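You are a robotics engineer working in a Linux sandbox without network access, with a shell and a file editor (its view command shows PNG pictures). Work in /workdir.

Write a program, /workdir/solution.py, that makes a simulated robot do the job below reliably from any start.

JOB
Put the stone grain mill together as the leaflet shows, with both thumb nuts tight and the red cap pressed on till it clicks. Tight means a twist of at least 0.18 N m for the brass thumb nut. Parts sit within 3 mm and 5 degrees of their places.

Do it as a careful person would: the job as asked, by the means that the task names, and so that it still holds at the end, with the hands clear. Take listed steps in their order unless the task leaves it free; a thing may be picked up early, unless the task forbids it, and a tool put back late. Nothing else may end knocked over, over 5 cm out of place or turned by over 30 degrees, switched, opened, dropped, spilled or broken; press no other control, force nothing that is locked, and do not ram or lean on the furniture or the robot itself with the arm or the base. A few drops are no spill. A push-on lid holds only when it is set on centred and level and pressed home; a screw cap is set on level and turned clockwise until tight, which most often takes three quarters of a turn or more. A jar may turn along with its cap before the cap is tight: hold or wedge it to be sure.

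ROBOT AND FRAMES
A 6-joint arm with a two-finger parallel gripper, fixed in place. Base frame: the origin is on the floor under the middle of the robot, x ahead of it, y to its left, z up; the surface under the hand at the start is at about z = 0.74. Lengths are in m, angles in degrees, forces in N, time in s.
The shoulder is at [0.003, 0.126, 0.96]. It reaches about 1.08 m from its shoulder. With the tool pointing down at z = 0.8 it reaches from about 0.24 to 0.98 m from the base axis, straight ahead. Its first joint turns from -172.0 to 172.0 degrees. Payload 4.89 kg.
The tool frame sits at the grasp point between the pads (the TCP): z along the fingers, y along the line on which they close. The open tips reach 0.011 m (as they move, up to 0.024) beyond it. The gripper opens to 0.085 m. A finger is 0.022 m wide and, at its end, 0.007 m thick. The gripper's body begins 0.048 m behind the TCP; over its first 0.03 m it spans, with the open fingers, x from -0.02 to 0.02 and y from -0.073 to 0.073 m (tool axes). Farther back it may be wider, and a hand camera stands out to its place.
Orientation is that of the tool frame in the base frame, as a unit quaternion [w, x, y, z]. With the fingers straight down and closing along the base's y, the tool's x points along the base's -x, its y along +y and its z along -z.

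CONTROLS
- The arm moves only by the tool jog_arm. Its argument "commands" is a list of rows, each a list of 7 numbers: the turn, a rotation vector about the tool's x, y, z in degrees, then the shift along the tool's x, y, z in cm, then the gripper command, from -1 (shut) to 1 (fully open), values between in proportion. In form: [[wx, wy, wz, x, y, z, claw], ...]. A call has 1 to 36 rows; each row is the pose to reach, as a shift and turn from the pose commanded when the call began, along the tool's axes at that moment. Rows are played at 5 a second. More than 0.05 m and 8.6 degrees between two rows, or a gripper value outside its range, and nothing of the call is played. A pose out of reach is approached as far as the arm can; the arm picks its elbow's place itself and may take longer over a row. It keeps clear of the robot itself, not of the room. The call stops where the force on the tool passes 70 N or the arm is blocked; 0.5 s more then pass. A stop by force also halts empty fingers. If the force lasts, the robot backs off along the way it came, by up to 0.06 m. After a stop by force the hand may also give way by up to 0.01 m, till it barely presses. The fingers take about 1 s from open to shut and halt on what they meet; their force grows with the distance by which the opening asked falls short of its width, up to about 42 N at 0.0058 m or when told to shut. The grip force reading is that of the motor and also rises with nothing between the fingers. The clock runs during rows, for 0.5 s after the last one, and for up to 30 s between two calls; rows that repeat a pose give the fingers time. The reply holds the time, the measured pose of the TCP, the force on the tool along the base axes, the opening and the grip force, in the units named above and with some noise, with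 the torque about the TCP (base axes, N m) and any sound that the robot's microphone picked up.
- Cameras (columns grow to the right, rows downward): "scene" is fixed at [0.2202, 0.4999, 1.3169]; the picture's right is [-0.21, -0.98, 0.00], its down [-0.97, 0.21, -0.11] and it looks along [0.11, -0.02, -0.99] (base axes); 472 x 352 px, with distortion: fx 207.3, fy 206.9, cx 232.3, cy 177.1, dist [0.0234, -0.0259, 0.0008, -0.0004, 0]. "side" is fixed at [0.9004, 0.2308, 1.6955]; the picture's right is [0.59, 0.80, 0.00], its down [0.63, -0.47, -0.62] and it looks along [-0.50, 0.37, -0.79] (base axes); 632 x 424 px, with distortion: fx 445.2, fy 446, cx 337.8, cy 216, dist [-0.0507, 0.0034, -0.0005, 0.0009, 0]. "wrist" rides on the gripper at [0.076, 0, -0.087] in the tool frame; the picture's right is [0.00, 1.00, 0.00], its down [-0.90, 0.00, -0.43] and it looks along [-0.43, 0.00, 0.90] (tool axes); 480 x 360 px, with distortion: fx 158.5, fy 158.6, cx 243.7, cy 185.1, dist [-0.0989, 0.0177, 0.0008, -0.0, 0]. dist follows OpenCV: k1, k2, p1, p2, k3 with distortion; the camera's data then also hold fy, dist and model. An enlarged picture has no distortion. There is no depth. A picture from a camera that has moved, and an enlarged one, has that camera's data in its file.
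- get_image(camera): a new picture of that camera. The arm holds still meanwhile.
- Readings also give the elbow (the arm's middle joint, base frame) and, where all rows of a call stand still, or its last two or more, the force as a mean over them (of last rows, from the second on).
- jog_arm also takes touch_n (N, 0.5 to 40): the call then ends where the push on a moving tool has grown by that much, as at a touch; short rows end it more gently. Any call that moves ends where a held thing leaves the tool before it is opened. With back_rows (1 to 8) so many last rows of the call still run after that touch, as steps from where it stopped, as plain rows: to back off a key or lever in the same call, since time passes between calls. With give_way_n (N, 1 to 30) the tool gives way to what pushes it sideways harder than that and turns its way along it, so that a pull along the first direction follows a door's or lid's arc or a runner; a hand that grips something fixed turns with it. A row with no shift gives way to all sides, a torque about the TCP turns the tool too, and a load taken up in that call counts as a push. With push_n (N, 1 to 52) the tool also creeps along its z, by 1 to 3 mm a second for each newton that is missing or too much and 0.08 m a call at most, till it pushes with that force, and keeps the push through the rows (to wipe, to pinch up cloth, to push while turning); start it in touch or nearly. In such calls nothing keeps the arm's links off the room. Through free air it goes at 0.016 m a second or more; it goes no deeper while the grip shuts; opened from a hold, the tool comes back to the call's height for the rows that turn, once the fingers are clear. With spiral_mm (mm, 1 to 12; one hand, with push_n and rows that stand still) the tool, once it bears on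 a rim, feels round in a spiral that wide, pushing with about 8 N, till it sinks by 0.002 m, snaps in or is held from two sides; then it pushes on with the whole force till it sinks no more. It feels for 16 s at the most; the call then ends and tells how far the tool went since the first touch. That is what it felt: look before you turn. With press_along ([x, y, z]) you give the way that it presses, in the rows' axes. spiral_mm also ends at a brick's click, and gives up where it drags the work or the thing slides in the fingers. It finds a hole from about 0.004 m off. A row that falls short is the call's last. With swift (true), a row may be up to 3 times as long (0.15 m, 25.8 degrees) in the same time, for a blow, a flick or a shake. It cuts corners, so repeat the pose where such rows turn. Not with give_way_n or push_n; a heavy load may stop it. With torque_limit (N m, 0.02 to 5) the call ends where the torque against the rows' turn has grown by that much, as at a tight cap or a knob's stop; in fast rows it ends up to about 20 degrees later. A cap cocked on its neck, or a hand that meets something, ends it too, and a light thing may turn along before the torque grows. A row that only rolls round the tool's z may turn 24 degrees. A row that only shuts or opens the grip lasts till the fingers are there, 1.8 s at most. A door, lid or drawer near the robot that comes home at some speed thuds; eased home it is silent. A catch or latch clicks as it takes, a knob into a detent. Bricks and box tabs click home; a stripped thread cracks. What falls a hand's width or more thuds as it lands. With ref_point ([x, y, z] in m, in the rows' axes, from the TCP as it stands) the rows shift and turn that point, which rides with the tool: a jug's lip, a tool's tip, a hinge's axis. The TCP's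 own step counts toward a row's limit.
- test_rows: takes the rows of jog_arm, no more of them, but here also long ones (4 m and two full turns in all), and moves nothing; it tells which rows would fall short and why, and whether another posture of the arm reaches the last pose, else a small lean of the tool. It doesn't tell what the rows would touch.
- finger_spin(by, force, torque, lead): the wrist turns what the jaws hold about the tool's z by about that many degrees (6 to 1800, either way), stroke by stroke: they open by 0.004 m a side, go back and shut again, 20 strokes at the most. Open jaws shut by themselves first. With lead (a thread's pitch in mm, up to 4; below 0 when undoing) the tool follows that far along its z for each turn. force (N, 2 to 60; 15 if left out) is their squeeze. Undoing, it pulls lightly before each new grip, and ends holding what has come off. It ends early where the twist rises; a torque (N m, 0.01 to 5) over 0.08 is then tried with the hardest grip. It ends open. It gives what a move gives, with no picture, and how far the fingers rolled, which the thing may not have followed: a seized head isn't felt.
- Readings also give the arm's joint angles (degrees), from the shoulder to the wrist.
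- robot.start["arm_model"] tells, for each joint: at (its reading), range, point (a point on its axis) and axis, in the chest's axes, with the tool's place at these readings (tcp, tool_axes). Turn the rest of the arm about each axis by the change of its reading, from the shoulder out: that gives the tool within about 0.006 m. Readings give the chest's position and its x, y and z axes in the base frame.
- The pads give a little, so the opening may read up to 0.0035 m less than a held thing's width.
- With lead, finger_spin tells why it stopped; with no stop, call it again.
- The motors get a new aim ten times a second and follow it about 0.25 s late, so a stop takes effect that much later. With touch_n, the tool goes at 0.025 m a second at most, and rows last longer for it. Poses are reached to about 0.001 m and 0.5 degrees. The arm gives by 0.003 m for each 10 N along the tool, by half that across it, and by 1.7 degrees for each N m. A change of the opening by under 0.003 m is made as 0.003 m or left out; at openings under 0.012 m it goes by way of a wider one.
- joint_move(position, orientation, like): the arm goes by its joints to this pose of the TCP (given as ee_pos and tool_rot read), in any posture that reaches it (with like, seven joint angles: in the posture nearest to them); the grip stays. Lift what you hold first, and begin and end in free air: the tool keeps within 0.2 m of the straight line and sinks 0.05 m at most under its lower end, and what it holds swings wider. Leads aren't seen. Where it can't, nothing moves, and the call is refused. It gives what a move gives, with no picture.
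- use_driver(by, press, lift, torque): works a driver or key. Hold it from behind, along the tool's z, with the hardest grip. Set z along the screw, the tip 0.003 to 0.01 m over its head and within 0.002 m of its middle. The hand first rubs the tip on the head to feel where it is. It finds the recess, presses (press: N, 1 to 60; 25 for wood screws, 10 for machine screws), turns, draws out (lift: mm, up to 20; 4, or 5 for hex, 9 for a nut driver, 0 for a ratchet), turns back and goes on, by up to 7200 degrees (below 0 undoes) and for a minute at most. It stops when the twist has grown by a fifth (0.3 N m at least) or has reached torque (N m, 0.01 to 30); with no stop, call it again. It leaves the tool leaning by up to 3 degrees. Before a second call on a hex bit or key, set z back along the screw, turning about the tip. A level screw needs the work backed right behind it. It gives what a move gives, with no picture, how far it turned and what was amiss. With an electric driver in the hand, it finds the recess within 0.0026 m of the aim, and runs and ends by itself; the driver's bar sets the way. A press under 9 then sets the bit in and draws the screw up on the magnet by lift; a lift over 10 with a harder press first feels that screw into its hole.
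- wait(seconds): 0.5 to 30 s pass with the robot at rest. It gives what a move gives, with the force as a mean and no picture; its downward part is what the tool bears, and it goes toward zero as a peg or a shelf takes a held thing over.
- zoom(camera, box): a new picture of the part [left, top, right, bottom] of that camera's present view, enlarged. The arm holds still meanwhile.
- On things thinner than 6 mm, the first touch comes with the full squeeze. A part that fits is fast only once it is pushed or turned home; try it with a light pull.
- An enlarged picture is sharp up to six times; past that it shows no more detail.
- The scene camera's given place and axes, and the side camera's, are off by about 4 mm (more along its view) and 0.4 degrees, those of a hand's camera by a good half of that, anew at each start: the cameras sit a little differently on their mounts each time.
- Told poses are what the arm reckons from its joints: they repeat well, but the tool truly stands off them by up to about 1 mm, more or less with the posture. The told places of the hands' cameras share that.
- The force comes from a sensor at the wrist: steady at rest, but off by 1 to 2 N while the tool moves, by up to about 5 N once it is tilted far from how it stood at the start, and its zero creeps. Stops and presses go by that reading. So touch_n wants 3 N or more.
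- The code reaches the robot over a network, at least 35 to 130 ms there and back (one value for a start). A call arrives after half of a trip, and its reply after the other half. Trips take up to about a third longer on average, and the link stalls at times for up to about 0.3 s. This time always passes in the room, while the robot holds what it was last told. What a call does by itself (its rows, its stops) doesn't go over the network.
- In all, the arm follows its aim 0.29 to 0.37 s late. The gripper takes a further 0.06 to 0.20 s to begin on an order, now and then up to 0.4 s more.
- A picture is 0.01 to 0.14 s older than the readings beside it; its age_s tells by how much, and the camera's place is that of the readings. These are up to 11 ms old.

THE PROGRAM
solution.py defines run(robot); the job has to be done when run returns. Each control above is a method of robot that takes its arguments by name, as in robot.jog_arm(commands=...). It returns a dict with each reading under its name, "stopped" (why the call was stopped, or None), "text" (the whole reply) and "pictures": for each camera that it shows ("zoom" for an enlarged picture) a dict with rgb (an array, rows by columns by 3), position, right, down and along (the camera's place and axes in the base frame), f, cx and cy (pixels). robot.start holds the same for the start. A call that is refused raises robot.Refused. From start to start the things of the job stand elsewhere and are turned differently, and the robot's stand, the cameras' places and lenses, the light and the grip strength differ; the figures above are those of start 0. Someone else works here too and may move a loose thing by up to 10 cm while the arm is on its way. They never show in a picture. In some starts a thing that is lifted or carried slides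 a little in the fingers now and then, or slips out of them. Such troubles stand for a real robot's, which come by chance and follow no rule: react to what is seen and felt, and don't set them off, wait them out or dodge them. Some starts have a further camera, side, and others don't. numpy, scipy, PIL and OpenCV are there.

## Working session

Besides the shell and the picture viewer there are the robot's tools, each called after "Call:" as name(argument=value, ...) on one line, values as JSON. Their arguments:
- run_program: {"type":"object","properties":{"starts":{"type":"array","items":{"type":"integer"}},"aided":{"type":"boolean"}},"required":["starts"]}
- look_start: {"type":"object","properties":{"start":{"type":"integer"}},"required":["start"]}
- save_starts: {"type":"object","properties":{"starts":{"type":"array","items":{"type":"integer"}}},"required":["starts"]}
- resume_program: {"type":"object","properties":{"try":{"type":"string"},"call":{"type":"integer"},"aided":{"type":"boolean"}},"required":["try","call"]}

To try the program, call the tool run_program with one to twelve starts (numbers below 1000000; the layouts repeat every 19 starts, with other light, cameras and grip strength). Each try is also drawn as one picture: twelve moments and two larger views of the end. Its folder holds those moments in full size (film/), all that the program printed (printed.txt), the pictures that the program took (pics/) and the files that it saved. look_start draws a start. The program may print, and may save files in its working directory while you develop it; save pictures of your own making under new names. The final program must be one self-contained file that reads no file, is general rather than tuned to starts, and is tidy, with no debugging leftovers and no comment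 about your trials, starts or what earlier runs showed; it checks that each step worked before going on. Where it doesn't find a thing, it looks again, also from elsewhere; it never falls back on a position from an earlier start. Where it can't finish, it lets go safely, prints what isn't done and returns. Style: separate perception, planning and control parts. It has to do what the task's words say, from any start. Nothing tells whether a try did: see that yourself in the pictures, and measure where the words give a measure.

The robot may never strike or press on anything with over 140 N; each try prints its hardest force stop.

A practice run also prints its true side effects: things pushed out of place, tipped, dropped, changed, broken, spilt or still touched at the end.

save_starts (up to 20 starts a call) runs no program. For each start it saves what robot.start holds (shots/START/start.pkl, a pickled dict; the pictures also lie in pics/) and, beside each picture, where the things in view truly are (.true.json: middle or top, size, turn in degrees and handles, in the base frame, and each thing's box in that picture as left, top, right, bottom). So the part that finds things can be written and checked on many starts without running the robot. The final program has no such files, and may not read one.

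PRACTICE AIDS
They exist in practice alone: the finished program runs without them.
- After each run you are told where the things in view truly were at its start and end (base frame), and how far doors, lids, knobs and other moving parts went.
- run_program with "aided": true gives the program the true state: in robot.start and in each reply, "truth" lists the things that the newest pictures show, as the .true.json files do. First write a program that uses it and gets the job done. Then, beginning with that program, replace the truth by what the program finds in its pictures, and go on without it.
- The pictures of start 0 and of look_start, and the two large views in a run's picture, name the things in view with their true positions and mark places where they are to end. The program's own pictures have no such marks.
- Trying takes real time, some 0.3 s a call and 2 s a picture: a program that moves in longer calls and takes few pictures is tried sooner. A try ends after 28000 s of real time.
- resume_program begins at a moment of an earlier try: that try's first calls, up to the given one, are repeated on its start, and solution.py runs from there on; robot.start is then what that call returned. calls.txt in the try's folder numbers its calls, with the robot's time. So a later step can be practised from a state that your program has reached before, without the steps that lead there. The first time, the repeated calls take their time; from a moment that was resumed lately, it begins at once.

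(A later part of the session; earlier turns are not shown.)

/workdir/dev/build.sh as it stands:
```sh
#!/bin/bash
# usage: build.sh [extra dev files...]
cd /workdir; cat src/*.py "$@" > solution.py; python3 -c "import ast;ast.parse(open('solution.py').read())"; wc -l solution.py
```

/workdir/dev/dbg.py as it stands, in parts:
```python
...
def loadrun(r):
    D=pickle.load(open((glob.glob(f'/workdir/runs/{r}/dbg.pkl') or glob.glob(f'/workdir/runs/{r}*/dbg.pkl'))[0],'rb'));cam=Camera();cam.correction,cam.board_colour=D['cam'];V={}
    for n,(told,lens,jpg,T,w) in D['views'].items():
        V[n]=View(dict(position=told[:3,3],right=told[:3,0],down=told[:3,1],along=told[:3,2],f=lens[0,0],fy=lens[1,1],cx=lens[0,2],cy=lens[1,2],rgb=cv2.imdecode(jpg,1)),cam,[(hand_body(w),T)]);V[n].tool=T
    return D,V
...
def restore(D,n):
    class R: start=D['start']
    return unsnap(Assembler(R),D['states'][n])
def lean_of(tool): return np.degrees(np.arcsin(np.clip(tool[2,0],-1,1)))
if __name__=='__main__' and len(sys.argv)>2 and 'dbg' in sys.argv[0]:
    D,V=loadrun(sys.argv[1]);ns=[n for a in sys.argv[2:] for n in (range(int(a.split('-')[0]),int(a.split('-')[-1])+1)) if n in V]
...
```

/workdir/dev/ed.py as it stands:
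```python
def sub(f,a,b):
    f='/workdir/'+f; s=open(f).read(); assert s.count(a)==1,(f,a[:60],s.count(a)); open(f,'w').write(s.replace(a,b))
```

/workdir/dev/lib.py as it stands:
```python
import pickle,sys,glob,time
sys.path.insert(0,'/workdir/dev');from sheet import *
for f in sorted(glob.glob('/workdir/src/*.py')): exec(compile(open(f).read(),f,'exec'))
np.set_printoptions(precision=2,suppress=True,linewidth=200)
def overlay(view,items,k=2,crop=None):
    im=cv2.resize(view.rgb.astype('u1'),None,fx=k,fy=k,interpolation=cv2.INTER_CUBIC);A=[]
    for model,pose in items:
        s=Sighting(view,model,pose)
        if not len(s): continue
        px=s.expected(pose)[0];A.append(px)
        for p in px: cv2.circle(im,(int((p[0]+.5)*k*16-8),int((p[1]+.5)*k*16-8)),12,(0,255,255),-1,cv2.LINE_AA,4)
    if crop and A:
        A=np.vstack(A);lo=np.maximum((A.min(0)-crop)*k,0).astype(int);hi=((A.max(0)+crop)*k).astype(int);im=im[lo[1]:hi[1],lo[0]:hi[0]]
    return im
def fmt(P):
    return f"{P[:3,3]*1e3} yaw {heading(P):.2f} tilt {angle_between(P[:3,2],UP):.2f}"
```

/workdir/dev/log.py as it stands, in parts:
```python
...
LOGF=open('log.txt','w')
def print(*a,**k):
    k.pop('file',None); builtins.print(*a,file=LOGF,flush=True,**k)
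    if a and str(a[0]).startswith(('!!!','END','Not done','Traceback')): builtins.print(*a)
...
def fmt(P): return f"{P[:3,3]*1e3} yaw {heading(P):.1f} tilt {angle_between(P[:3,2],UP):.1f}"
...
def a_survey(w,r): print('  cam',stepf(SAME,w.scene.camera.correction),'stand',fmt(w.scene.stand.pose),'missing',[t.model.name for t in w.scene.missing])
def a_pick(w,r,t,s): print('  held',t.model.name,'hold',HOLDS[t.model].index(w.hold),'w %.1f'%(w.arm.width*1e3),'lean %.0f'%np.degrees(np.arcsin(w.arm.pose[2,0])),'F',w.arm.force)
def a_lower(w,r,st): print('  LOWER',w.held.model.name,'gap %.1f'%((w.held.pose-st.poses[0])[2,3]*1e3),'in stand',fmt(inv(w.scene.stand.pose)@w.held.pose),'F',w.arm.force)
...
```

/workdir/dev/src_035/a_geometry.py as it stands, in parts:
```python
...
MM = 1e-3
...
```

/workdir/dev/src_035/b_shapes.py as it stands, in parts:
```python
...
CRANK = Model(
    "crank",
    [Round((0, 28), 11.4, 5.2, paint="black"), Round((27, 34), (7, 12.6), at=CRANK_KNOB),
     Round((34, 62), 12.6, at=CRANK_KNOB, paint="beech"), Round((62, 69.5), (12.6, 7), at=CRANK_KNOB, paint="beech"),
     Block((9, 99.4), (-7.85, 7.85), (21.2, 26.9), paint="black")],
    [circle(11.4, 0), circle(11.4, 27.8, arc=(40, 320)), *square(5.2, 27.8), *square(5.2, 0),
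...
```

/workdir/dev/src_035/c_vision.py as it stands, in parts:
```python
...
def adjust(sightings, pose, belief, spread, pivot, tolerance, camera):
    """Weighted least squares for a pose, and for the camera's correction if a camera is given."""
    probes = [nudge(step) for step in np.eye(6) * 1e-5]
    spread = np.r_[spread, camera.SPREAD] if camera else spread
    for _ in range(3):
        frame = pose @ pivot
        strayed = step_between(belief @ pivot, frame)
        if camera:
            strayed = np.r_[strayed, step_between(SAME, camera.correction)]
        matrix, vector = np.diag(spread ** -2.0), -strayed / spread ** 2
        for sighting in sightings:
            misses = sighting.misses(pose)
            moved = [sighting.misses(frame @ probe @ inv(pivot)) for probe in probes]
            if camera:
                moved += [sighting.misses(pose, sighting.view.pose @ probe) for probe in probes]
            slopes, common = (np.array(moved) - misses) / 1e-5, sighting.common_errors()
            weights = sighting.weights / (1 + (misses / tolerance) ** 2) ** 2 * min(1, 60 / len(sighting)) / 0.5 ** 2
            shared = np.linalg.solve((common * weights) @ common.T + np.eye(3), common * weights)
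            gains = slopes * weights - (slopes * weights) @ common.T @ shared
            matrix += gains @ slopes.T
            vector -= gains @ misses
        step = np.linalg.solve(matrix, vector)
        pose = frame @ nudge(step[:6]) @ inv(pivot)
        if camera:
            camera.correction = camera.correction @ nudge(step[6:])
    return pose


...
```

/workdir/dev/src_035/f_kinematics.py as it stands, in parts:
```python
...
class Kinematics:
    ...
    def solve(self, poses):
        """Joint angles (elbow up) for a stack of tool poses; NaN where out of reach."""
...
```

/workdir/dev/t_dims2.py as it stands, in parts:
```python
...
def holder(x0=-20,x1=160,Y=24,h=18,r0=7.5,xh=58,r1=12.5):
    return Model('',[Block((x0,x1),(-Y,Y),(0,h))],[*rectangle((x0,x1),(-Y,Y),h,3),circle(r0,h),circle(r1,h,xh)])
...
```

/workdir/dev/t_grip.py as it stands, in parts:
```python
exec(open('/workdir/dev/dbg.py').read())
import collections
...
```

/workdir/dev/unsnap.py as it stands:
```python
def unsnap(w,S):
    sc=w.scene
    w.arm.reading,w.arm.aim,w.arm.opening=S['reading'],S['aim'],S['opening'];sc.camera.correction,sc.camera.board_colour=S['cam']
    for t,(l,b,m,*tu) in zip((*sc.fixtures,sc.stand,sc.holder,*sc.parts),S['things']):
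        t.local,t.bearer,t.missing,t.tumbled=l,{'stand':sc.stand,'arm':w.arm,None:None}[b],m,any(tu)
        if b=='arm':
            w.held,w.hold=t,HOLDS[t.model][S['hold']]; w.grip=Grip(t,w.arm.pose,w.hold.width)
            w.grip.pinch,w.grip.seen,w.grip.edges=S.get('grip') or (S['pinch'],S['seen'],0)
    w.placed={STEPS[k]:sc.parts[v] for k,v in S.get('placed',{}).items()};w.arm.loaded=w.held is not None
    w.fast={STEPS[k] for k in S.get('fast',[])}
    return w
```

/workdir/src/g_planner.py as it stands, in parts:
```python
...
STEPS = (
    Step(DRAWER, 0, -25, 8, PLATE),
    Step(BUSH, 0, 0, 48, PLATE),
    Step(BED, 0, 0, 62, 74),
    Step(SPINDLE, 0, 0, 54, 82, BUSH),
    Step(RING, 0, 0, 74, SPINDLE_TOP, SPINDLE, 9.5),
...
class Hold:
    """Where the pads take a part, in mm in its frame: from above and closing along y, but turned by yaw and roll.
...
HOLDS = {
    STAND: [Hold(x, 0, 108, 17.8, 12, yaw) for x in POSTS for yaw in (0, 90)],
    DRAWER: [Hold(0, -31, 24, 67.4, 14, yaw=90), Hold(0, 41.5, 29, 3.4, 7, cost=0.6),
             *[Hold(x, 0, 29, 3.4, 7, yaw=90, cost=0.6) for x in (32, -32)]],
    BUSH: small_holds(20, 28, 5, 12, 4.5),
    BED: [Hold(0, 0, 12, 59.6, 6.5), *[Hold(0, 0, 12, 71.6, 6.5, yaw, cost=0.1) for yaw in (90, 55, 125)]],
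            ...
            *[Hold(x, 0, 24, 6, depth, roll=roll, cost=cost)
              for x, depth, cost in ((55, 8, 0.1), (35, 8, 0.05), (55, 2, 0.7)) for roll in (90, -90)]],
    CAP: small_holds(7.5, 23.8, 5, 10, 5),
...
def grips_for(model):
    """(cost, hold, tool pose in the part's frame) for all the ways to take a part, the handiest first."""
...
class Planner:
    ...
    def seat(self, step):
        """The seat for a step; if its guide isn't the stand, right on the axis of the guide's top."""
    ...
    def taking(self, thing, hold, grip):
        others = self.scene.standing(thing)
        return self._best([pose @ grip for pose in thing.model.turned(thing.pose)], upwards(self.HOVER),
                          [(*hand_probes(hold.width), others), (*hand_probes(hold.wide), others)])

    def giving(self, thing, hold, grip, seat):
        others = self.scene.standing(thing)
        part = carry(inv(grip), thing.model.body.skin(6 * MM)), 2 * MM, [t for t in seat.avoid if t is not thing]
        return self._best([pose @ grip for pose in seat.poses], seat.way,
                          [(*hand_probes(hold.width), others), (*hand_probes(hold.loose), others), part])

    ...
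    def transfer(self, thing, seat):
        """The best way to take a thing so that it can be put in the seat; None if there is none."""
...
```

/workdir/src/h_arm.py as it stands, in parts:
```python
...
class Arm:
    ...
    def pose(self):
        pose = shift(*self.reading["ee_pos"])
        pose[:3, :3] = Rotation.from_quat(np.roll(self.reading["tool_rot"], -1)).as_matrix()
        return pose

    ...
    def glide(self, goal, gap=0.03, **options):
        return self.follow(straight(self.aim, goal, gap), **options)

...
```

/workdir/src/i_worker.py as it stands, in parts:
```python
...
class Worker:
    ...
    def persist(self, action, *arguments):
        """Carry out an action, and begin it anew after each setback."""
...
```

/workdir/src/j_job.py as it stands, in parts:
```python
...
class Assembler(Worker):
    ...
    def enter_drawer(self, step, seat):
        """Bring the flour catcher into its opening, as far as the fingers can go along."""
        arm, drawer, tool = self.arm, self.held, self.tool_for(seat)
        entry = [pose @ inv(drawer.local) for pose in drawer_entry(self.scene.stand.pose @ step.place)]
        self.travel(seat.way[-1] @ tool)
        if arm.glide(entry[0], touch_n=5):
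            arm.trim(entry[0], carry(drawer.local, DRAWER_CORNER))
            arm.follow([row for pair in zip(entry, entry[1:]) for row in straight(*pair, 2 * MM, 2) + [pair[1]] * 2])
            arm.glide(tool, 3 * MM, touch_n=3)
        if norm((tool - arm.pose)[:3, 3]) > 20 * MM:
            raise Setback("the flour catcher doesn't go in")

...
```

```bash
cd /workdir; cat src/b_shapes.py
```

```text
# ======================================================================================
# Shapes, in mm: the hand, the workplace, and the mill's parts as they stand when fitted
# ======================================================================================

OPEN = 85 * MM
PAD_HALF_WIDTH = 11 * MM
CAMERA_IN_HAND = np.array([76, 0, -87]) * MM
LENS = shift(*CAMERA_IN_HAND) @ turn("y", -25.5)


def tip_reach(width):
    """How far the fingertips reach beyond the TCP at an opening; they swing on links."""
    return np.sqrt((57.5 * MM) ** 2 - (width / 2 - 5.7 * MM) ** 2) - 33 * MM


@lru_cache(maxsize=60)
def _hand(width):
    gap, tip = width / 2, tip_reach(width * MM) / MM
    solids = []
    for side in (1, -1):
        joint, knuckle = (0, side * (gap + 25.5), tip - 51), (0, side * (55 + width / 7.5), -66)
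        solids += [Block((-11, 11), (side * gap, side * (gap + 7.5)), (tip - 37.5, tip)),
                   Block((-8, 8), (side * gap, side * (gap + 14)), (tip - 37.5, tip - 7)),
                   strut((0, side * (gap + 8), tip - 33), joint, 17, 13),
                   strut((0, side * (gap + 7.5), tip - 40), (0, side * 13, -80), 39, 12),
                   strut(joint, knuckle, 27, 14), strut(knuckle, (0, side * 30, -84), 27, 16)]
    return Body(solids + [Block((-20, 20), (-40, 40), (-100, -55)), Round((-100, -78), (38, 26)),
                          Round((-200, -100), 40), Block((-46, -20), (-15, 15), (-125, -80)),
                          strut((37, 0, -122), (72, 0, -104), 14, 12), Block((-13, 13), (-13, 13), (-26, -1), LENS)])


def hand_body(width):
    """The gripper and its camera in the tool frame, at an opening."""
    return _hand(int(np.clip(round(width / MM), 0, 85)))


def circle(radius, z, x=0.0, y=0.0, arc=(0, 360), at=SAME):
    """Points and tangents along a round edge."""
    count = int(np.clip((arc[1] - arc[0]) * DEGREE * radius / 1.5, 20, 90))
    angles = np.linspace(*arc, count, endpoint=False) * DEGREE
    cos, sin, zero = np.cos(angles), np.sin(angles), np.zeros(count)
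    points = carry(at, np.c_[x + radius * cos, y + radius * sin, z + zero] * MM)
    return points, np.c_[-sin, cos, zero] @ at[:3, :3].T


def line(first, last, at=SAME):
    """Points and tangents along a straight edge."""
    first, last = carry(at, np.array([first, last]) * MM)
    count = int(np.clip(norm(last - first) / (1.5 * MM), 6, 30))
    shares = (np.arange(count)[:, None] + 1) / (count + 1)
    return first + shares * (last - first), np.tile(unit(last - first), (count, 1))


def rectangle(x, y, z, corner=0.0, at=SAME):
    """The four straight edges of a rectangle, short of its rounded corners."""
    return ([line((x[0] + corner, side, z), (x[1] - corner, side, z), at) for side in y] +
            [line((side, y[0] + corner, z), (side, y[1] - corner, z), at) for side in x])


def square(half, z):
    return rectangle((-half, half), (-half, half), z)


def lying(height, roll=90):
    """The rest of a part that is rolled over, its origin that high above the ground."""
    return shift(z=height * MM) @ turn("x", roll)


class Model:
    """A shape: its solids, the edges that show in pictures, and the round solids whose flanks show.

    It looks the same after a turn by `period` degrees about its z (0: after any turn) and, if it is `reversible`,
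    upside down. `rests` are the poses in which it may stand or lie; the edges of its `underside` show only from below.
    """

    def __init__(self, name, solids, edges, flanks=(), period=360, rests=(SAME,), underside=(), reversible=False):
        self.name, self.body, self.edges, self.underside = name, Body(solids), edges, underside
        self.flanks, self.period, self.rests = [solids[index] for index in flanks], period, rests
        self.height, self.reversible = self.body.high[2], reversible
        self.flip = about(self.body.middle, turn("x", 180))

    @cached_property
    def dabs(self):
        """(paint, points) pairs that cover the painted solids."""
        return [(solid.paint, solid.skin(self.body.radius / 9)) for solid in self.body.solids if solid.paint]

    def edges_from(self, eye):
        """All edge points and tangents as they lie for an eye at the given place."""
        edges = [*self.edges, *(self.underside if eye[2] < 0 else ())]
        for solid in self.flanks:
            x, y, z = carry(solid.back, eye)
            cosine = (solid.outer[0] + solid.flare * (z - solid.z[0])) / (np.hypot(x, y) + 1e-9)
            for side in (-1, 1) if abs(cosine) < 0.7 else ():
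                angle = np.arctan2(y, x) + side * np.arccos(cosine)
                ends = np.c_[solid.outer * np.cos(angle), solid.outer * np.sin(angle), solid.z]
                edges.append(line(*ends / MM, solid.at))
        return np.vstack([edge[0] for edge in edges]), np.vstack([edge[1] for edge in edges])

    def turned(self, pose, step=10):
        """All poses in which the shape lies just as in the given one."""
        return [pose @ way_up @ turn("z", angle) for way_up in ((SAME, self.flip) if self.reversible else (SAME,))
                for angle in range(0, 360, self.period or step)]


def turned_part(name, z, outer, inner, bevel, paint, neck=0):
    """A tube with bevelled ends, which may stand on a narrower neck."""
    foot, top = z
    solids = [Round((foot, top - bevel), outer, inner, paint=paint),
              Round((top - bevel, top), (outer, outer - bevel), (inner, inner + bevel), paint=paint)]
    edges = [circle(outer - bevel, top), circle(outer, top - bevel), circle(inner + bevel, top),
             circle(inner, top - bevel), circle(outer, foot + bevel)]
    underside, rests = [circle(outer - bevel, foot), circle(inner + bevel, 0)], [SAME, lying(outer)]
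    if neck:
        solids.append(Round((0, foot), neck, inner, paint=paint))
        edges.append(circle(neck, bevel))
        underside += [circle(neck - bevel, 0), circle(neck, foot)]
        rests.append(lying(top, 180))
    return Model(name, solids, edges, range(0, len(solids), 2), 0, rests, underside, reversible=not neck)


TABLE_HEIGHT = 0.74
POSTS = (68, -68)
PLATE, SHOULDER, POST_TOP = 61, 121, 198
KNOB_AXIS = shift(z=18.5 * MM) @ turn("x", 90)
CRANK_KNOB = shift(89 * MM)
SHEET = turn("x", 60)

BOARD = Model("board", [Block((-419, 419), (-169, 169), (-12, -2), paint="board")],
              rectangle((-419, 419), (-169, 169), 0), period=180)
LEAFLET = Model("leaflet",
                [Block((-210, 210), (0, 297), (-4, 0), SHEET, "paper"), Block((-210, 210), (0, 195), (-4, 0))],
                rectangle((-210, 210), (0, 297), 0, at=SHEET))
# The table top, and the space beside and behind the board that is left to other things.
TABLE = Model("table", [Block((-900, 900), (-200, 460), (-60, -13)), Block((-900, 900), (450, 500), (0, 900)),
                        Block((-900, -500), (-200, 460), (-11, 110)), Block((520, 900), (-200, 460), (-11, 70)),
                        Block((-900, -280), (240, 460), (-11, 110))], [])
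CORRIDOR = Model("way of the flour catcher", [Block((-65, 65), (-200, -70), (0, 100))], [])
HOLDER = Model("holder", [Block((-27, 163), (-28, 28), (0, 20), paint="beech")],
               [*rectangle((-27, 163), (-28, 28), 20, 3), circle(7.8, 20), circle(12, 20, 56.2)])
STAND = Model(
    "stand",
    [*[Round(z, radius, at=shift(x * MM)) for x in POSTS
       for z, radius in (((PLATE, SHOULDER), 8.9), ((SHOULDER, POST_TOP - 1), 4))],
     Block((-85, 85), (-70, 70), (46, PLATE), paint="beech"), Block((-85, 85), (-70, 70), (0, 6.4)),
     Block((-83, -35.1), (-68.2, 68.2), (0, 46)), Block((35.1, 83), (-68.2, 68.2), (0, 46)),
     Block((-36, 36), (19, 68.2), (0, 46)), Round((PLATE, PLATE + 3.5), 53.9, 50.3),
     Block((-10, 10), (30.5, 36), (PLATE, PLATE + 4)), Block((-10, 10), (-36, -30.5), (PLATE, PLATE + 4))],
    [*rectangle((-85, 85), (-70, 70), PLATE, 6), circle(10.3, PLATE), circle(53.9, PLATE), circle(50.3, PLATE),
     circle(3.9, PLATE, 22, -31.55), circle(3.9, PLATE, -22, -31.55),
     *[circle(radius, z, x) for x in POSTS for radius, z in ((8.9, SHOULDER), (3, POST_TOP))],
     *[line((x, -68.2, 6.4), (x, -68.2, 46)) for x in (35.1, -35.1)],
     *[line((-35, -70, z), (35, -70, z)) for z in (6.4, 46)]],
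    flanks=range(4))
DRAWER = Model(
    "flour catcher",
    [Round((53.6, 62), 9.2, at=KNOB_AXIS, paint="brass"), Round((43, 53.6), 5, at=KNOB_AXIS),
     Block((-33.7, 33.7), (-43.2, 43.2), (0, 3), paint="beech"),
     *[Block((side * 30.3, side * 33.7), (-43.2, 43.2), (0, 36)) for side in (1, -1)],
     *[Block((-33.7, 33.7), (side * 39.8, side * 43.2), (0, 36)) for side in (1, -1)]],
    [*rectangle((-33.7, 33.7), (-43.2, 43.2), 36, 3), *rectangle((-30.3, 30.3), (-39.8, 39.8), 36, 1),
     *rectangle((-33.7, 33.7), (-43.2, 43.2), 0, 3), circle(9.2, 53.6, at=KNOB_AXIS), circle(9.2, 61.4, at=KNOB_AXIS)],
    flanks=(0, 1))
BUSH = turned_part("bronze bush", (14, 26), 14, 7.2, 1, "bronze", neck=9.9)
BED = Model(
    "bed stone",
    [Round((0, 20), 29.8, 14.6, paint="stone"), *[Round((0, 20), 5.8, at=turn("z", angle) @ shift(30 * MM))
                                                  for side in (0, 180) for angle in range(side - 48, side + 49, 12)]],
    [circle(14.6, 20), *[edge for z in (0, 20) for side in (1, -1) for edge in
                         (circle(35.8, z, arc=(side * 90 + 36, side * 90 + 144)),
                          line((-19, side * 29.8, z), (19, side * 29.8, z)))]],
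    period=180)
SPINDLE = Model(
    "spindle",
    [Round((159, 167), 3.5), Round((0, 26), 7), Block((-4.9, 4.9), (-4.9, 4.9), (26, 159), paint="mirror")],
    [circle(2.7, 168), circle(3.5, 167.2), *square(4, 159), *square(4.9, 158), *square(4.9, 27.6),
     circle(6, 27), circle(7, 26), circle(7, 1),
     *[line((x, y, z), (x, y, z + 64)) for x in (4.85, -4.85) for y in (4.85, -4.85) for z in (29, 93)]],
    flanks=(0, 1), period=90, rests=(SAME, lying(7, 91), lying(7, 70), lying(5.5, 50), lying(62, 110)))
RING = turned_part("white ring", (0, 9), 12.5, 7.5, 0.85, "white")
RUNNER = Model("runner stone", [Round((0, 18), 35.8, 5.2, paint="stone"), Round((18, 32.3), 14.4, 5.2, paint="steel")],
               [circle(35.8, 18), circle(35.8, 0), circle(14.4, 32.3), *square(5.15, 32.3),
                circle(3.8, 18, 19.4), circle(3.8, 18, -19.4)], flanks=(0, 1), period=180)
CASING = Model("casing", [Round((0, 58), 49, 40.5, paint="beech")],
               [circle(48.9, 56.4), circle(40.3, 56.6), circle(48.9, 1.5)],
               flanks=(0,), period=0, rests=(SAME, lying(49)), underside=[circle(40.3, 1.4)], reversible=True)
HOPPER = Model("hopper",
               [Round((35, 52.3), 49, 48, paint="copper"), Round((9, 35), (22, 49), (21, 48), paint="copper"),
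                Round((6, 8.5), 48.9, 21), Round((0, 6), 40, 38)],
               [circle(49.05, 51.8), circle(48.3, 36.3), circle(49.05, 31.6), circle(49.1, 9), circle(20.7, 7)],
               flanks=(0,), period=0, rests=(SAME, lying(49)))
SLEEVE = turned_part("sleeve", (0, 50), 8.9, 4.4, 0.8, "black")
BRIDGE = Model("bridge bar", [Block((-83, 83), (-14, 14), (0, 12), paint="walnut")],
               [*rectangle((-83, 83), (-14, 14), 11.5, 4), *rectangle((-83, 83), (-14, 14), 0.5, 4),
                *[circle(4.75, 11.6, x) for x in POSTS], circle(8.5, 11.6)], period=180)
NUT = turned_part("thumb nut", (4, 15), 13.8, 4.2, 0.85, "brass", neck=9)
CRANK = Model(
    "crank",
    [Round((0, 28), 11.4, 5.2, paint="black"), Round((27, 34), (7, 12.6), at=CRANK_KNOB),
     Round((34, 62), 12.6, at=CRANK_KNOB, paint="beech"), Round((62, 69.5), (12.6, 7), at=CRANK_KNOB, paint="beech"),
     Block((9, 99.4), (-7.85, 7.85), (21.2, 26.9), paint="black")],
    [circle(11.4, 0), circle(11.4, 27.8, arc=(40, 320)), *square(5.2, 27.8), *square(5.2, 0),
     circle(7, 69.4, 89), circle(12.6, 62, 89),
     *[line((13, y, z), (97, y, z)) for y in (7.85, -7.85) for z in (21.2, 26.9)],
     *[line((99.4, -6, z), (99.4, 6, z)) for z in (21.2, 26.9)]],
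    flanks=range(4), rests=(SAME, lying(11.1, 87.4), lying(11.1, -87.4)))
CAP = Model("red cap", [Round((0, 13), 12, paint="red"), Round((13, 15.1), (12, 10), paint="red")],
            [circle(12, 13), circle(10, 15.1), circle(12, 0.8)], flanks=(0,), period=0,
            rests=(SAME, lying(12), lying(15, 180)), underside=[circle(11.2, 0), circle(3.8, 0)])
```

```bash
cd /workdir; cat > /tmp/t13.py <<'EOF'
exec(open('/workdir/dev/dbg.py').read().split("if __name__")[0])
D,V=loadrun('035_start145')
print(sorted(k for k in D['states'] if k!='end' and k>570))
for n in (620,626):
    w=restore(D,n); sc=w.scene; pl=w.planner; st=STEPS[13]; th=sc.parts[13]; seat=pl.seat(st)
    print(n,fmt(th.pose),fmt(sc.holder.pose))
    for pen,hold,grip in grips_for(CRANK)[:40]:
        a=pl.taking(th,hold,grip); b=pl.giving(th,hold,grip,seat)
        if np.isfinite(a.cost) or np.isfinite(b.cost): print('  %.2f'%pen,HOLDS[CRANK].index(hold),'lean %.0f'%lean_of(grip),'take %.2f'%a.cost,[t.model.name for t in a.blockers],'give %.2f'%b.cost, w.kinematics.solve([th.pose@grip]).round(0))
EOF
python3 /tmp/t13.py
```

```text
[577, 582, 620, 626, 658, 664, 696, 702, 769, 785, 794, 799, 805, 821, 830]
620 [ 47.93 770.49 756.3 ] yaw 149.85 tilt 0.60 [ -8.05 769.58 753.53] yaw 0.01 tilt 0.22
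  0.00 0 lean -0 take 0.59 [] give 0.01 [[ 83.  51.  68. 119.  91. -67.]]
  0.00 0 lean -0 take 0.54 [] give 0.11 [[ 83.  51.  68. 119.  91. 113.]]
  0.08 0 lean 8 take 0.58 [] give 0.20 [[ 85.  52.  64. 113.  98. -65.]]
  0.08 0 lean 8 take 0.54 [] give 0.10 [[ 81.  49.  72. 124.  83. 111.]]
  0.16 0 lean -8 take 0.58 [] give 0.02 [[ 81.  49.  72. 124.  83. -69.]]
  0.16 0 lean -8 take 0.54 [] give 0.28 [[ 85.  52.  64. 113.  98. 115.]]
  0.16 0 lean 16 take 0.58 [] give 0.27 [[ 87.  55.  58. 106. 105. -62.]]
  0.16 0 lean 16 take 0.55 [] give 0.10 [[ 78.  48.  77. 130.  75. 109.]]
  0.25 0 lean 25 take 0.59 [] give 0.43 [[ 89.  60.  50.  97. 112. -58.]]
  0.25 0 lean 25 take 0.56 [] give 0.10 [[ 75.  47.  81. 135.  66. 107.]]
626 [ 49.31 768.92 757.8 ] yaw 151.08 tilt 6.37 [ -8.05 769.58 753.53] yaw 0.01 tilt 0.22
  0.00 0 lean -0 take inf [] give 0.11 [[ 84.  54.  60. 109.  93. -67.]]
  0.00 0 lean -0 take inf [] give 0.06 [[ 84.  54.  60. 109.  93. 113.]]
  0.08 0 lean 8 take inf [] give 0.28 [[ 85.  56.  55. 103. 100. -65.]]
  0.08 0 lean 8 take inf [] give 0.06 [[ 82.  52.  65. 114.  86. 111.]]
  0.16 0 lean -8 take inf [] give 0.10 [[ 82.  52.  65. 114.  86. -69.]]
  0.16 0 lean -8 take inf [] give 0.24 [[ 85.  56.  55. 103. 100. 115.]]
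  0.16 0 lean 16 take inf [] give 0.33 [[ 88.  60.  49.  95. 107. -62.]]
  0.16 0 lean 16 take inf [] give 0.06 [[ 79.  50.  70. 119.  78. 109.]]
  0.25 0 lean 25 take inf [] give 0.47 [[ 90.  65.  40.  86. 114. -58.]]
  0.25 0 lean 25 take inf [] give 0.08 [[ 76.  49.  75. 125.  70. 106.]]
```

```bash
cd /workdir; cat > /tmp/e2.py <<'EOF'
exec(open('/workdir/dev/ed.py').read())
sub('src/g_planner.py','''              for x, depth, cost in ((55, 8, 0.1), (35, 8, 0.05), (55, 2, 0.7)) for roll in (90, -90)]],''','''              for x, depth, cost in ((55, 8, 0.1), (35, 8, 0.05), (55, 2, 0.7)) for roll in (90, -90)],
            Hold(24, 0, 24, 15.8, 2.8, cost=0.5)],''')
EOF
python3 /tmp/e2.py; dev/build.sh dev/log.py; cat > /tmp/t13.py <<'EOF'
exec(open('/workdir/dev/dbg.py').read().split("if __name__")[0])
D,V=loadrun('035_start145')
for n in (620,626,664,702):
    w=restore(D,n); sc=w.scene; pl=w.planner; st=STEPS[13]; th=sc.parts[13]; seat=pl.seat(st)
    t=pl.transfer(th,seat); print(n,t and (t.cost,HOLDS[CRANK].index(t.hold),lean_of(t.take),t.blockers))
EOF
python3 /tmp/t13.py; grep -c "catcher doesn't go in" runs/0[23]*/log.txt | grep -v ":0"; ls -d runs/0[23]* | wc -l;  for s in 139 141; do awk '/^place \[.flour/{p=1} /^do \[.bronze/{p=0} p' runs/035_start$s/log.txt | cut -c1-210 | grep -v "review"; echo; done
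```

```text
2536 solution.py
620 (np.float64(0.597266262663827), 0, np.float64(0.4681719671003353), [])
626 (np.float64(1.1937246736678764), 8, np.float64(4.911691256205679), [])
664 (np.float64(1.1763966102411627), 8, np.float64(5.051624097859511), [])
702 (np.float64(1.1806196210267828), 8, np.float64(4.781002050365073), [])
runs/026_start66/log.txt:1
runs/026_start67/log.txt:1
runs/027_start78/log.txt:1
runs/027_start82/log.txt:1
runs/027_start88/log.txt:2
runs/027_start91/log.txt:2
runs/027_start92/log.txt:1
runs/028_start95/log.txt:1
runs/034_start126/log.txt:1
runs/034_start127/log.txt:1
runs/034_start131/log.txt:1
runs/034_start135/log.txt:1
runs/034_start136/log.txt:1
runs/035_start139/log.txt:2
runs/035_start141/log.txt:2
runs/035_start150/log.txt:2
runs/035_start169/log.txt:3
85
place ['flour catcher'] #70 t=176
    see flour catcher #74 e0.60 p0.53 s0.77 d[-0.16  0.71 -1.36 -1.22  0.33  0.02]
    see flour catcher #74 e0.58 p0.54 s0.77 d[ 0.03 -0.01 -0.06  0.06 -0.05 -0.3 ]
    in hand  d [-0.45  0.03  0.32  0.25 -0.64  0.41] true-believed [0.8  0.44 0.83] tilt 1/0.7
  trim err [-0.06 -0.18  0.05] [-0.08  0.17  0.1 ]
  SHORT 77 34 [ 3.05  0.14 -1.37  0.32  0.23  0.1 ] t: 194.8 | ee_pos: [0.6793, 0.4531, 0.7912] | tool_rot: [-0.012, 0.975, -0.215, -0.05] | ft_force: [6.9, -1.7, 0.7] | ft_torque: [-0.08, -0.11, 0.0] | grip_wi
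    #79 jog_ar [3] touch at[   0.11 -107.62    8.93] F=[ 0.6 -0.7 -0.7] T=[0.08 0.08 0.  ] w=68.0 
!!! SETBACK the flour catcher doesn't go in #79
do ['flour catcher'] #81 t=202
    see stand #86 e0.32 p0.58 s0.70 d[-0.13 -0.05  0.89  0.03  0.04  0.41]
    see stand #86 e0.73 p0.72 s0.70 d[-0.82  4.71  0.32  0.03  0.01  0.3 ]
    see stand #86 e0.73 p0.70 s0.70 d[ 0.    0.08  0.26  0.09 -0.03 -0.18]
place ['flour catcher'] #86 t=210
    see flour catcher #90 e0.47 p0.38 s0.77 d[ 0.71  0.47 -0.22 -0.59  0.06 -1.12]
    see flour catcher #90 e0.58 p0.42 s0.77 d[ 0.09 -0.54 -0.69 -1.09 -0.17 -0.25]
    in hand  d [ 0.12  0.11  0.55 -0.04  3.43 -0.16] true-believed [ 0.79 -0.44 -0.43] tilt 3/3.4
  trim err [-0.35  0.05 -0.32] [ 0.09 -0.13 -0.01]
    #98 jog_ar [3] touch at[  0.35 -92.91   9.09] F=[1.  0.2 0.1] T=[-0.06  0.11  0.01] w=68.0 
!!! SETBACK the flour catcher doesn't go in #98
do ['flour catcher'] #100 t=242
put_away [] #100 t=242
set_down [] #100 t=242
    see flour catcher #103 e0.60 p0.59 s0.77 d[-0.02  0.91 -0.3  -0.38  0.2   0.16]
    see flour catcher #103 e0.61 p0.58 s0.77 d[ 0.    0.65 -0.1  -0.35  0.16  0.14]
    in hand  d [-0.64 -0.05 -0.01 -0.16  0.35 -0.14] true-believed [ 1.09 -0.51 -0.24] tilt 1/0.7
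  trim err [-0.77 -0.69  0.61] [ 0.04 -0.15  0.13]
    #108 jog_ar [5] touch at[ -82.92 -152.25   -0.82] F=[-0.1  0.   0.8] T=[-0.05 -0.04  0.  ] w=68.0 
  LOWER flour catcher gap -0.6 in stand [ -82.92 -152.25   -0.82] yaw -5.5 tilt 0.0 F [-0.1  0.   0.8]
shift_stand [] #110 t=256
    see stand #116 e0.74 p0.80 s0.57 d[ 0.26  0.2   0.55  0.06  0.   -0.21]
pick ['flour catcher'] #116 t=262
    see flour catcher #120 e0.65 p0.43 s0.83 d[ 0.05 -0.72  0.02 -0.27 -0.44 -0.13]
    see flour catcher #127 e0.61 p0.47 s0.77 d[ 0.    0.91  0.06 -0.26  0.19 -0.04]
    in hand  d [-0.84  0.01 -0.17 -0.14  0.26  0.05] true-believed [ 0.89 -0.18 -0.1 ] tilt 0/0.5
  held flour catcher hold 0 w 68.0 lean -8 F [ 0.17  0.45 -0.71]
place ['flour catcher'] #128 t=280
    see flour catcher #131 e0.58 p0.51 s0.77 d[-0.07 -0.23 -0.22  0.22  0.27  0.  ]
    see flour catcher #131 e0.57 p0.51 s0.77 d[-0.03 -0.23 -0.1  -0.01  0.12 -0.01]
    in hand  d [ 0.59  0.05  0.21 -0.12 -0.42  0.01] true-believed [1.22 0.22 0.19] tilt 0/0.5
  trim err [-0.08  0.3  -0.21] [ 0.11 -0.12  0.06]
inspect ['flour catcher'] #140 t=308
    see stand #145 e0.75 p0.70 s0.49 d[ 0.27 -0.97  0.99  0.01  0.03  0.13]
    see flour catcher #145 e0.63 p0.18 s0.53 d[-0.43 -0.39 -0.04  0.03 -0.02 -0.19]
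  INSPECT flour catcher [ -0.39 -37.51  -0.03   0.03  -0.02   0.08]
  TRUE flour catcher [ -0.6 -72.   26. ] foot 8 yaw 0.0 tilt 0 | stand [0.548, 0.514, 0.851] 65.0
push_drawer ['flour catcher'] #145 t=312
inspect ['flour catcher'] #151 t=329
    see stand #156 e0.60 p0.51 s0.25 d[ 0.02  0.27  0.72 -0.01 -0.   -0.34]
    see flour catcher #156 e0.53 p0.28 s0.23 d[0.25 0.29 0.   0.02 0.   0.03]
  INSPECT flour catcher [0.25 0.42 0.   0.02 0.   0.03]
  TRUE flour catcher [ -0.5 -34.4  26. ] foot 8 yaw 0.0 tilt 0 | stand [0.548, 0.514, 0.851] 65.0

place ['flour catcher'] #76 t=191
    see flour catcher #80 e0.52 p0.30 s0.60 d[ 0.07  0.18 -0.08 -0.12 -0.15 -0.14]
    see flour catcher #80 e0.49 p0.31 s0.61 d[-0.1   0.23 -0.02 -0.06 -0.05  0.09]
    in hand  d [-0.13 -0.02 -0.01  0.06  0.09  0.13] true-believed [ 0.25  0.13 -0.53] tilt 1/0.3
  trim err [-0.17  0.33  0.24] [-0.14 -0.06 -0.  ]
    #88 jog_ar [3] touch at[ -0.39 -91.8    9.36] F=[ 0.1 -0.2 -0.6] T=[ 0.16  0.04 -0.07] w=68.0 
!!! SETBACK the flour catcher doesn't go in #88
do ['flour catcher'] #90 t=231
    see stand #96 e0.73 p0.76 s0.80 d[-0.05  0.21 -0.    0.01  0.03  0.38]
place ['flour catcher'] #96 t=240
    see flour catcher #100 e0.53 p0.32 s0.60 d[ 0.02  0.07 -0.07 -0.01 -0.16  0.02]
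    see flour catcher #100 e0.50 p0.33 s0.61 d[-0.14 -0.   -0.06 -0.14  0.02  0.06]
    in hand  d [-0.03 -0.03  0.01  0.09  0.   -0.02] true-believed [ 0.82 -0.29 -0.45] tilt 1/0.0
  trim err [ 0.09 -0.33  0.36] [-0.    0.18 -0.33]
    #107 jog_ar [3] touch at[  0.49 -85.88   9.64] F=[ 0.9 -1.  -0.9] T=[ 0.16  0.12 -0.01] w=68.0 
!!! SETBACK the flour catcher doesn't go in #107
do ['flour catcher'] #109 t=276
put_away [] #109 t=276
set_down [] #109 t=276
    see flour catcher #112 e0.53 p0.27 s0.60 d[-0.05  0.23 -0.12  0.03 -0.09  0.11]
    see flour catcher #112 e0.49 p0.27 s0.61 d[-0.19 -0.03 -0.01  0.02  0.21  0.28]
    in hand  d [-0.08  0.03  0.02 -0.04 -0.12 -0.09] true-believed [ 1.14 -0.25 -0.19] tilt 0/0.5
  trim err [-0.12  0.64  0.26] [-0.17  0.12 -0.04]
  LOWER flour catcher gap -1.0 in stand [  40.67 -167.4    -0.94] yaw 4.1 tilt 0.1 F [ 0.47 -0.61  2.  ]
shift_stand [] #119 t=289
    see stand #125 e0.77 p0.76 s0.57 d[-0.33 -0.41  0.87  0.    0.03  0.07]
pick ['flour catcher'] #125 t=295
    see flour catcher #129 e0.70 p0.50 s0.85 d[-0.32 -0.67  0.9  -0.35  0.17 -0.08]
    see flour catcher #138 e0.64 p0.39 s0.77 d[ 0.15  1.13 -0.62 -0.16  0.06 -0.07]
    in hand  d [-0.48 -0.08  0.13  0.01  0.15  0.14] true-believed [ 0.79 -0.4  -0.02] tilt 0/0.4
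  held flour catcher hold 0 w 68.0 lean -8 F [-0.22 -0.79 -1.18]
place ['flour catcher'] #139 t=316
    see flour catcher #142 e0.59 p0.46 s0.77 d[-0.    0.63 -0.63 -0.12 -0.17  0.25]
    see flour catcher #142 e0.59 p0.45 s0.77 d[-0.02 -0.1  -0.12 -0.11 -0.19  0.17]
    in hand  d [-0.11 -0.1   0.19  0.16  0.11 -0.24] true-believed [ 0.47  0.57 -0.46] tilt 0/0.1
  trim err [-0.66  0.26  0.25] [-0.11  0.06  0.12]
inspect ['flour catcher'] #152 t=344
    see stand #157 e0.80 p0.71 s0.50 d[0.35 0.14 0.59 0.   0.04 0.04]
    see flour catcher #157 e0.66 p0.22 s0.53 d[-0.59 -0.94 -0.07  0.    0.02 -0.26]
  INSPECT flour catcher [ -0.54 -38.37  -0.07   0.     0.02   0.08]
  TRUE flour catcher [  0.1 -73.2  26. ] foot 8 yaw 0.0 tilt 0 | stand [0.361, 0.621, 0.851] 86.0
push_drawer ['flour catcher'] #157 t=348
inspect ['flour catcher'] #163 t=364
    see stand #168 e0.68 p0.64 s0.24 d[-0.15 -0.26  0.69 -0.03 -0.02 -0.03]
    see flour catcher #168 e0.66 p0.30 s0.23 d[-0.28  0.62 -0.02 -0.02 -0.   -0.1 ]
  INSPECT flour catcher [-0.27  0.4  -0.02 -0.02 -0.   -0.1 ]
  TRUE flour catcher [ -0.6 -34.1  26. ] foot 8 yaw 0.0 tilt 0 | stand [0.361, 0.621, 0.851] 86.0
```

```bash
cd /workdir; for f in runs/0[23]*/log.txt; do awk -v f=$f '/^place \[.flour/{p=1;s=""} p&&/SHORT/{s=s" SHORT"substr($0,10,40)} p&&/true-believed/{tb=$0; sub(/.*true-believed/,"",tb)} p&&/jog_ar \[/{j=$0} /catcher doesn.t go in/{print f, tb, s, j; p=0} /^inspect/{p=0}' $f; done | sed -e 's/runs\///; s/\/log.txt//; s/  */ /g' | cut -c1-230; echo; for f in runs/0[23]*/log.txt; do awk -v f=$f '/^place \[.flour/{p=1;j=""} p&&/jog_ar \[/{j=$0} /catcher doesn.t go in/{p=0} p&&/^inspect/{if(j!="")print f,j;p=0}' $f; done | sed -e 's/runs\///; s/\/log.txt//; s/  */ /g' | cut -c1-200
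```

```text
026_start66 [ 2.28 0.62 -1.11] tilt 1/0.4 #127 jog_ar [3] touch at[ -0.42 -97.38 7.96] F=[-0.6 -1. -1.1] T=[ 0.14 -0.13 0.03] w=68.0 
026_start67 [ 1.04 0.4 -0.55] tilt 0/0.2 #106 jog_ar [3] touch at[ -0.06 -93.82 9. ] F=[ 0.6 -0.4 -0.3] T=[0.01 0.14 0.02] w=68.0 
027_start78 [ 0.8 -0.22 0.48] tilt 1/0.3 #63 jog_ar [3] touch at[ 0.12 -102.96 8.7 ] F=[-0.8 2. -1.5] T=[-0.36 -0.11 0.01] w=68.0 
027_start82 [-0.26 -1. 0.58] tilt 2/0.5 #82 jog_ar [3] touch at[ -0.04 -83.12 9.23] F=[-0.9 -0.3 -1. ] T=[ 0.05 -0.11 -0.01] w=67.9 
027_start88 [ 0.66 -0.08 -0.06] tilt 1/0.8 #57 jog_ar [3] touch at[ 0.39 -102.45 9.31] F=[ 1.3 0.1 -1.1] T=[-0.01 0.12 0. ] w=68.0 
027_start88 [ 1.51 0.39 -0.32] tilt 2/0.4 #75 jog_ar [3] touch at[ 0.19 -93.97 9.24] F=[ 1.4 -0.3 0.3] T=[ 0.08 0.09 -0.01] w=68.0 
027_start91 [ 0.37 -0.05 1. ] tilt 4/2.1 #84 jog_ar [3] touch at[ 0.15 -106.11 8.91] F=[ 0.7 -1.4 0.3] T=[ 0.02 0.12 -0.03] w=68.0 
027_start91 [ 0.51 -0.15 0.31] tilt 2/0.7 #101 jog_ar [3] touch at[ 0.22 -95.64 8.49] F=[ 0.3 -0.5 -0.1] T=[0.07 0.1 0.03] w=68.0 
027_start92 [ 1.2 -0.25 0.35] tilt 0/0.4 #58 jog_ar [3] touch at[ 0.14 -103.2 8.79] F=[-0.8 0.4 -0.9] T=[-0.08 -0.06 0.03] w=68.1 
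028_start95 [-0.84 0.34 -0.75] tilt 0/0.3 #275 jog_ar [3] touch at[ 0.24 -107.08 8.86] F=[ 0.2 -0.3 0. ] T=[ 0.07 -0.01 0. ] w=68.1 
034_start126 [ 1.2 -0.54 -0.53] tilt 1/0.7 #62 jog_ar [3] touch at[ -0.75 -102.51 8.72] F=[-0.3 0.9 -1.4] T=[-0.12 -0.1 -0.07] w=68.0 
034_start127 [ 0.18 -0.3 0.04] tilt 0/0.8 #75 jog_ar [3] touch at[ 0.48 -100.46 8.68] F=[ 0.1 -0.3 -0.7] T=[ 0.1 -0.07 0.06] w=68.0 
034_start131 [ 0.19 -0.37 -1.33] tilt 0/0.6 #91 jog_ar [3] touch at[ 0.29 -102.72 8.92] F=[-0.8 -0.7 -1. ] T=[ 0.11 -0.11 0.01] w=67.9 
034_start135 [ 1.46 -0.26 0.86] tilt 1/0.2 #62 jog_ar [3] touch at[ 0.35 -102.3 8.53] F=[0.6 0.5 0.3] T=[-0.11 0.06 0.02] w=68.0 
034_start136 [-0.35 -0.75 -0.22] tilt 0/0.3 #59 jog_ar [3] touch at[ 0.17 -105.24 8.7 ] F=[ 0.4 -0.2 -1.6] T=[-0.01 0.03 0.01] w=68.1 
035_start139 [0.8 0.44 0.83] tilt 1/0.7 SHORT7 34 [ 3.05 0.14 -1.37 0.32 0.23 0.1 #79 jog_ar [3] touch at[ 0.11 -107.62 8.93] F=[ 0.6 -0.7 -0.7] T=[0.08 0.08 0. ] w=68.0 
035_start139 [ 0.79 -0.44 -0.43] tilt 3/3.4 #98 jog_ar [3] touch at[ 0.35 -92.91 9.09] F=[1. 0.2 0.1] T=[-0.06 0.11 0.01] w=68.0 
035_start141 [ 0.25 0.13 -0.53] tilt 1/0.3 #88 jog_ar [3] touch at[ -0.39 -91.8 9.36] F=[ 0.1 -0.2 -0.6] T=[ 0.16 0.04 -0.07] w=68.0 
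035_start141 [ 0.82 -0.29 -0.45] tilt 1/0.0 #107 jog_ar [3] touch at[ 0.49 -85.88 9.64] F=[ 0.9 -1. -0.9] T=[ 0.16 0.12 -0.01] w=68.0 
035_start150 [ 2.71 -0.53 -2.07] tilt 8/7.7 #92 jog_ar [3] touch at[ 0.32 -103.27 8.95] F=[-1.4 -0.7 -1.1] T=[-0.03 0.08 -0.16] w=68.1 
035_start150 [ 2.71 -0.56 -2.88] tilt 1/0.5 #110 jog_ar [3] touch at[ 0.66 -97.51 8.35] F=[-0.2 -0.3 -1.5] T=[-0.01 0.13 -0.11] w=68.1 
035_start169 [ 0.45 0.96 -0.39] tilt 1/0.3 #84 jog_ar [3] touch at[ -0.64 -84.04 8.94] F=[-0.6 -1. -2.1] T=[ 0.12 -0.08 -0.02] w=68.1 
035_start169 [ 0.34 0.54 -0.89] tilt 1/0.6 #101 jog_ar [3] touch at[ -0.84 -91.09 8.77] F=[-0.9 -1.6 -1.6] T=[ 0.14 0.04 -0.1 ] w=68.1 
035_start169 [-0.07 0.47 -0.28] tilt 0/0.4 #141 jog_ar [3] touch at[ 0.42 -85.92 8.67] F=[ 0.1 -0.1 -1. ] T=[ 0.01 0. -0.02] w=68.1 

026_start66 #146 jog_ar [3] touch at[ 0.04 -74.31 7.25] F=[ 0.4 -0.7 -2.3] T=[0.17 0.05 0.05] w=68.0 
026_start70 #79 jog_ar [3] touch at[ -0.05 -73.37 9.09] F=[ 0.4 0.1 -0.6] T=[ 0.02 0.07 -0.01] w=68.1 
027_start82 #101 jog_ar [3] touch at[ 0.32 -69.71 9.24] F=[-1.1 0. -3. ] T=[-0.02 -0.11 0.01] w=67.9 
027_start88 #118 jog_ar [3] touch at[ -0.82 -67.59 8.66] F=[ 0.7 0.4 -1.1] T=[-0.05 0.03 -0.02] w=68.0 
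031_start116 #61 jog_ar [3] touch at[ -0.48 -75.13 8.99] F=[-0.4 1. -2.7] T=[-0.2 0.06 0.04] w=68.0 
031_start119 #66 jog_ar [3] touch at[ -0.23 -62.5 9.2 ] F=[-1.19 -0.18 -0.46] T=[ 0.03 -0.24 -0.02] w=67.9 
035_start149 #61 jog_ar [3] touch at[ 0.3 -65.03 9.05] F=[ 0.1 -0.2 -0.8] T=[-0.01 0.03 0. ] w=68.0 
035_start150 #155 jog_ar [3] touch at[ 0.54 -69.72 8.24] F=[ 0.3 0.4 -0.7] T=[-0.02 0.01 0. ] w=68.1 
035_start152 #88 jog_ar [3] touch at[ -0.25 -66.73 8.97] F=[-0.1 -0.1 -0.6] T=[0.04 0. 0.02] w=68.1 
```

```bash
cd /workdir; cat > /tmp/e3.py <<'EOF'
exec(open('/workdir/dev/ed.py').read())
sub('src/j_job.py','''            arm.glide(tool, 3 * MM, touch_n=3)
''','''            for _ in range(3):
                if arm.glide(tool, 3 * MM, touch_n=4):
                    break
''')
EOF
python3 /tmp/e3.py; cat > /tmp/x13.py <<'EOF'

def experiment(w):
    w.persist(w.do,STEPS[0])
    LOGF.flush(); builtins.print(''.join(l[:170]+'\n' for l in open('log.txt') if 'jog_ar' in l or 'TRUE' in l or 'see stand' in l))
EOF
grep -n "^place \[.flour" runs/035_start169/log.txt runs/035_start150/log.txt; python3 dev/resume.py 035_start141 76 /tmp/x13.py
```

```text
runs/035_start169/log.txt:25:place ['flour catcher'] #74 t=183
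runs/035_start169/log.txt:35:place ['flour catcher'] #92 t=231
runs/035_start169/log.txt:60:place ['flour catcher'] #131 t=326
runs/035_start169/log.txt:70:place ['flour catcher'] #149 t=374
runs/035_start150/log.txt:27:place ['flour catcher'] #79 t=186
runs/035_start150/log.txt:38:place ['flour catcher'] #99 t=233
runs/035_start150/log.txt:63:place ['flour catcher'] #143 t=327
2563 solution.py
ok
```

Call:
resume_program(try="035_start141", call=76, aided=true)

```text
start 141: the program ran to its end; ended at 268 s after 35 calls; force stops 0; side effects: none; picture: runs/037_start141/film.png
truly, at the start (base frame, m): beech mill stand middle [0.361, 0.621, 0.851], turned 86.0 degrees; bronze bush middle [0.393, 0.42, 0.765], turned 4.0 degrees; flat-sided bed stone middle [-0.025, 0.555, 0.762], turned 0.0 degrees; steel spindle middle [-0.008, 0.67, 0.84], turned 0.0 degrees; white spacer ring middle [0.003, 0.45, 0.756], turned -13.0 degrees; round runner stone middle [0.09, 0.555, 0.768], turned 0.0 degrees; beech casing middle [0.52, 0.645, 0.781], turned 0.0 degrees; copper hopper middle [0.692, 0.662, 0.778], turned 142.0 degrees; dark bridge bar middle [0.59, 0.535, 0.758], turned 0.0 degrees; black crank middle [0.187, 0.634, 0.764], turned 102.0 degrees; flour catcher middle [0.276, 0.397, 0.77], turned -72.0 degrees; black sleeve middle [0.614, 0.386, 0.777], turned -161.0 degrees; black sleeve middle [0.706, 0.507, 0.777], turned -134.0 degrees; brass thumb nut middle [0.289, 0.494, 0.759], turned -156.0 degrees; brass thumb nut middle [0.487, 0.452, 0.759], turned -60.0 degrees; red spindle cap middle [0.43, 0.475, 0.759], turned -67.0 degrees
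truly, at the end (base frame, m): beech mill stand middle [0.361, 0.621, 0.851], turned 86.0 degrees; bronze bush middle [0.393, 0.42, 0.765], turned 4.0 degrees; flat-sided bed stone middle [-0.025, 0.555, 0.762], turned 0.0 degrees; steel spindle middle [-0.008, 0.67, 0.84], turned 0.0 degrees; white spacer ring middle [0.003, 0.45, 0.756], turned -13.0 degrees; round runner stone middle [0.09, 0.555, 0.768], turned 0.0 degrees; beech casing middle [0.172, 0.482, 0.781], turned -8.0 degrees; copper hopper middle [0.692, 0.662, 0.778], turned 142.0 degrees; dark bridge bar middle [0.59, 0.535, 0.758], turned 0.0 degrees; black crank middle [0.187, 0.634, 0.764], turned 102.0 degrees; flour catcher middle [0.395, 0.618, 0.778], turned 86.0 degrees; black sleeve middle [0.614, 0.386, 0.777], turned -161.0 degrees; black sleeve middle [0.706, 0.507, 0.777], turned -134.0 degrees; brass thumb nut middle [0.289, 0.494, 0.759], turned -156.0 degrees; brass thumb nut middle [0.487, 0.452, 0.759], turned -60.0 degrees; red spindle cap middle [0.43, 0.475, 0.759], turned -67.0 degrees
    see stand #83 e0.72 p0.74 s0.79 d[-0.38 -0.01  0.15  0.04  0.03  0.34]

    see stand #100 e0.75 p0.65 s0.37 d[ 0.19 -0.02  0.35 -0.01  0.04  0.04]

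  TRUE flour catcher [  0.1 -73.2  26. ] foot 8 yaw 0.0 tilt 0 | stand [0.361, 0.621, 0.851] 86.0

    see stand #111 e0.71 p0.56 s0.26 d[-0.04 -0.48  0.83 -0.02 -0.01  0.11]

  TRUE flour catcher [ -0.6 -34.1  26. ] foot 8 yaw 0.0 tilt 0 | stand [0.361, 0.621, 0.851] 86.0


END real 48 s, cpu 3, sim 268 s, calls 111
```

```bash
cd /workdir; dev/build.sh dev/log.py
```

```text
2538 solution.py
```

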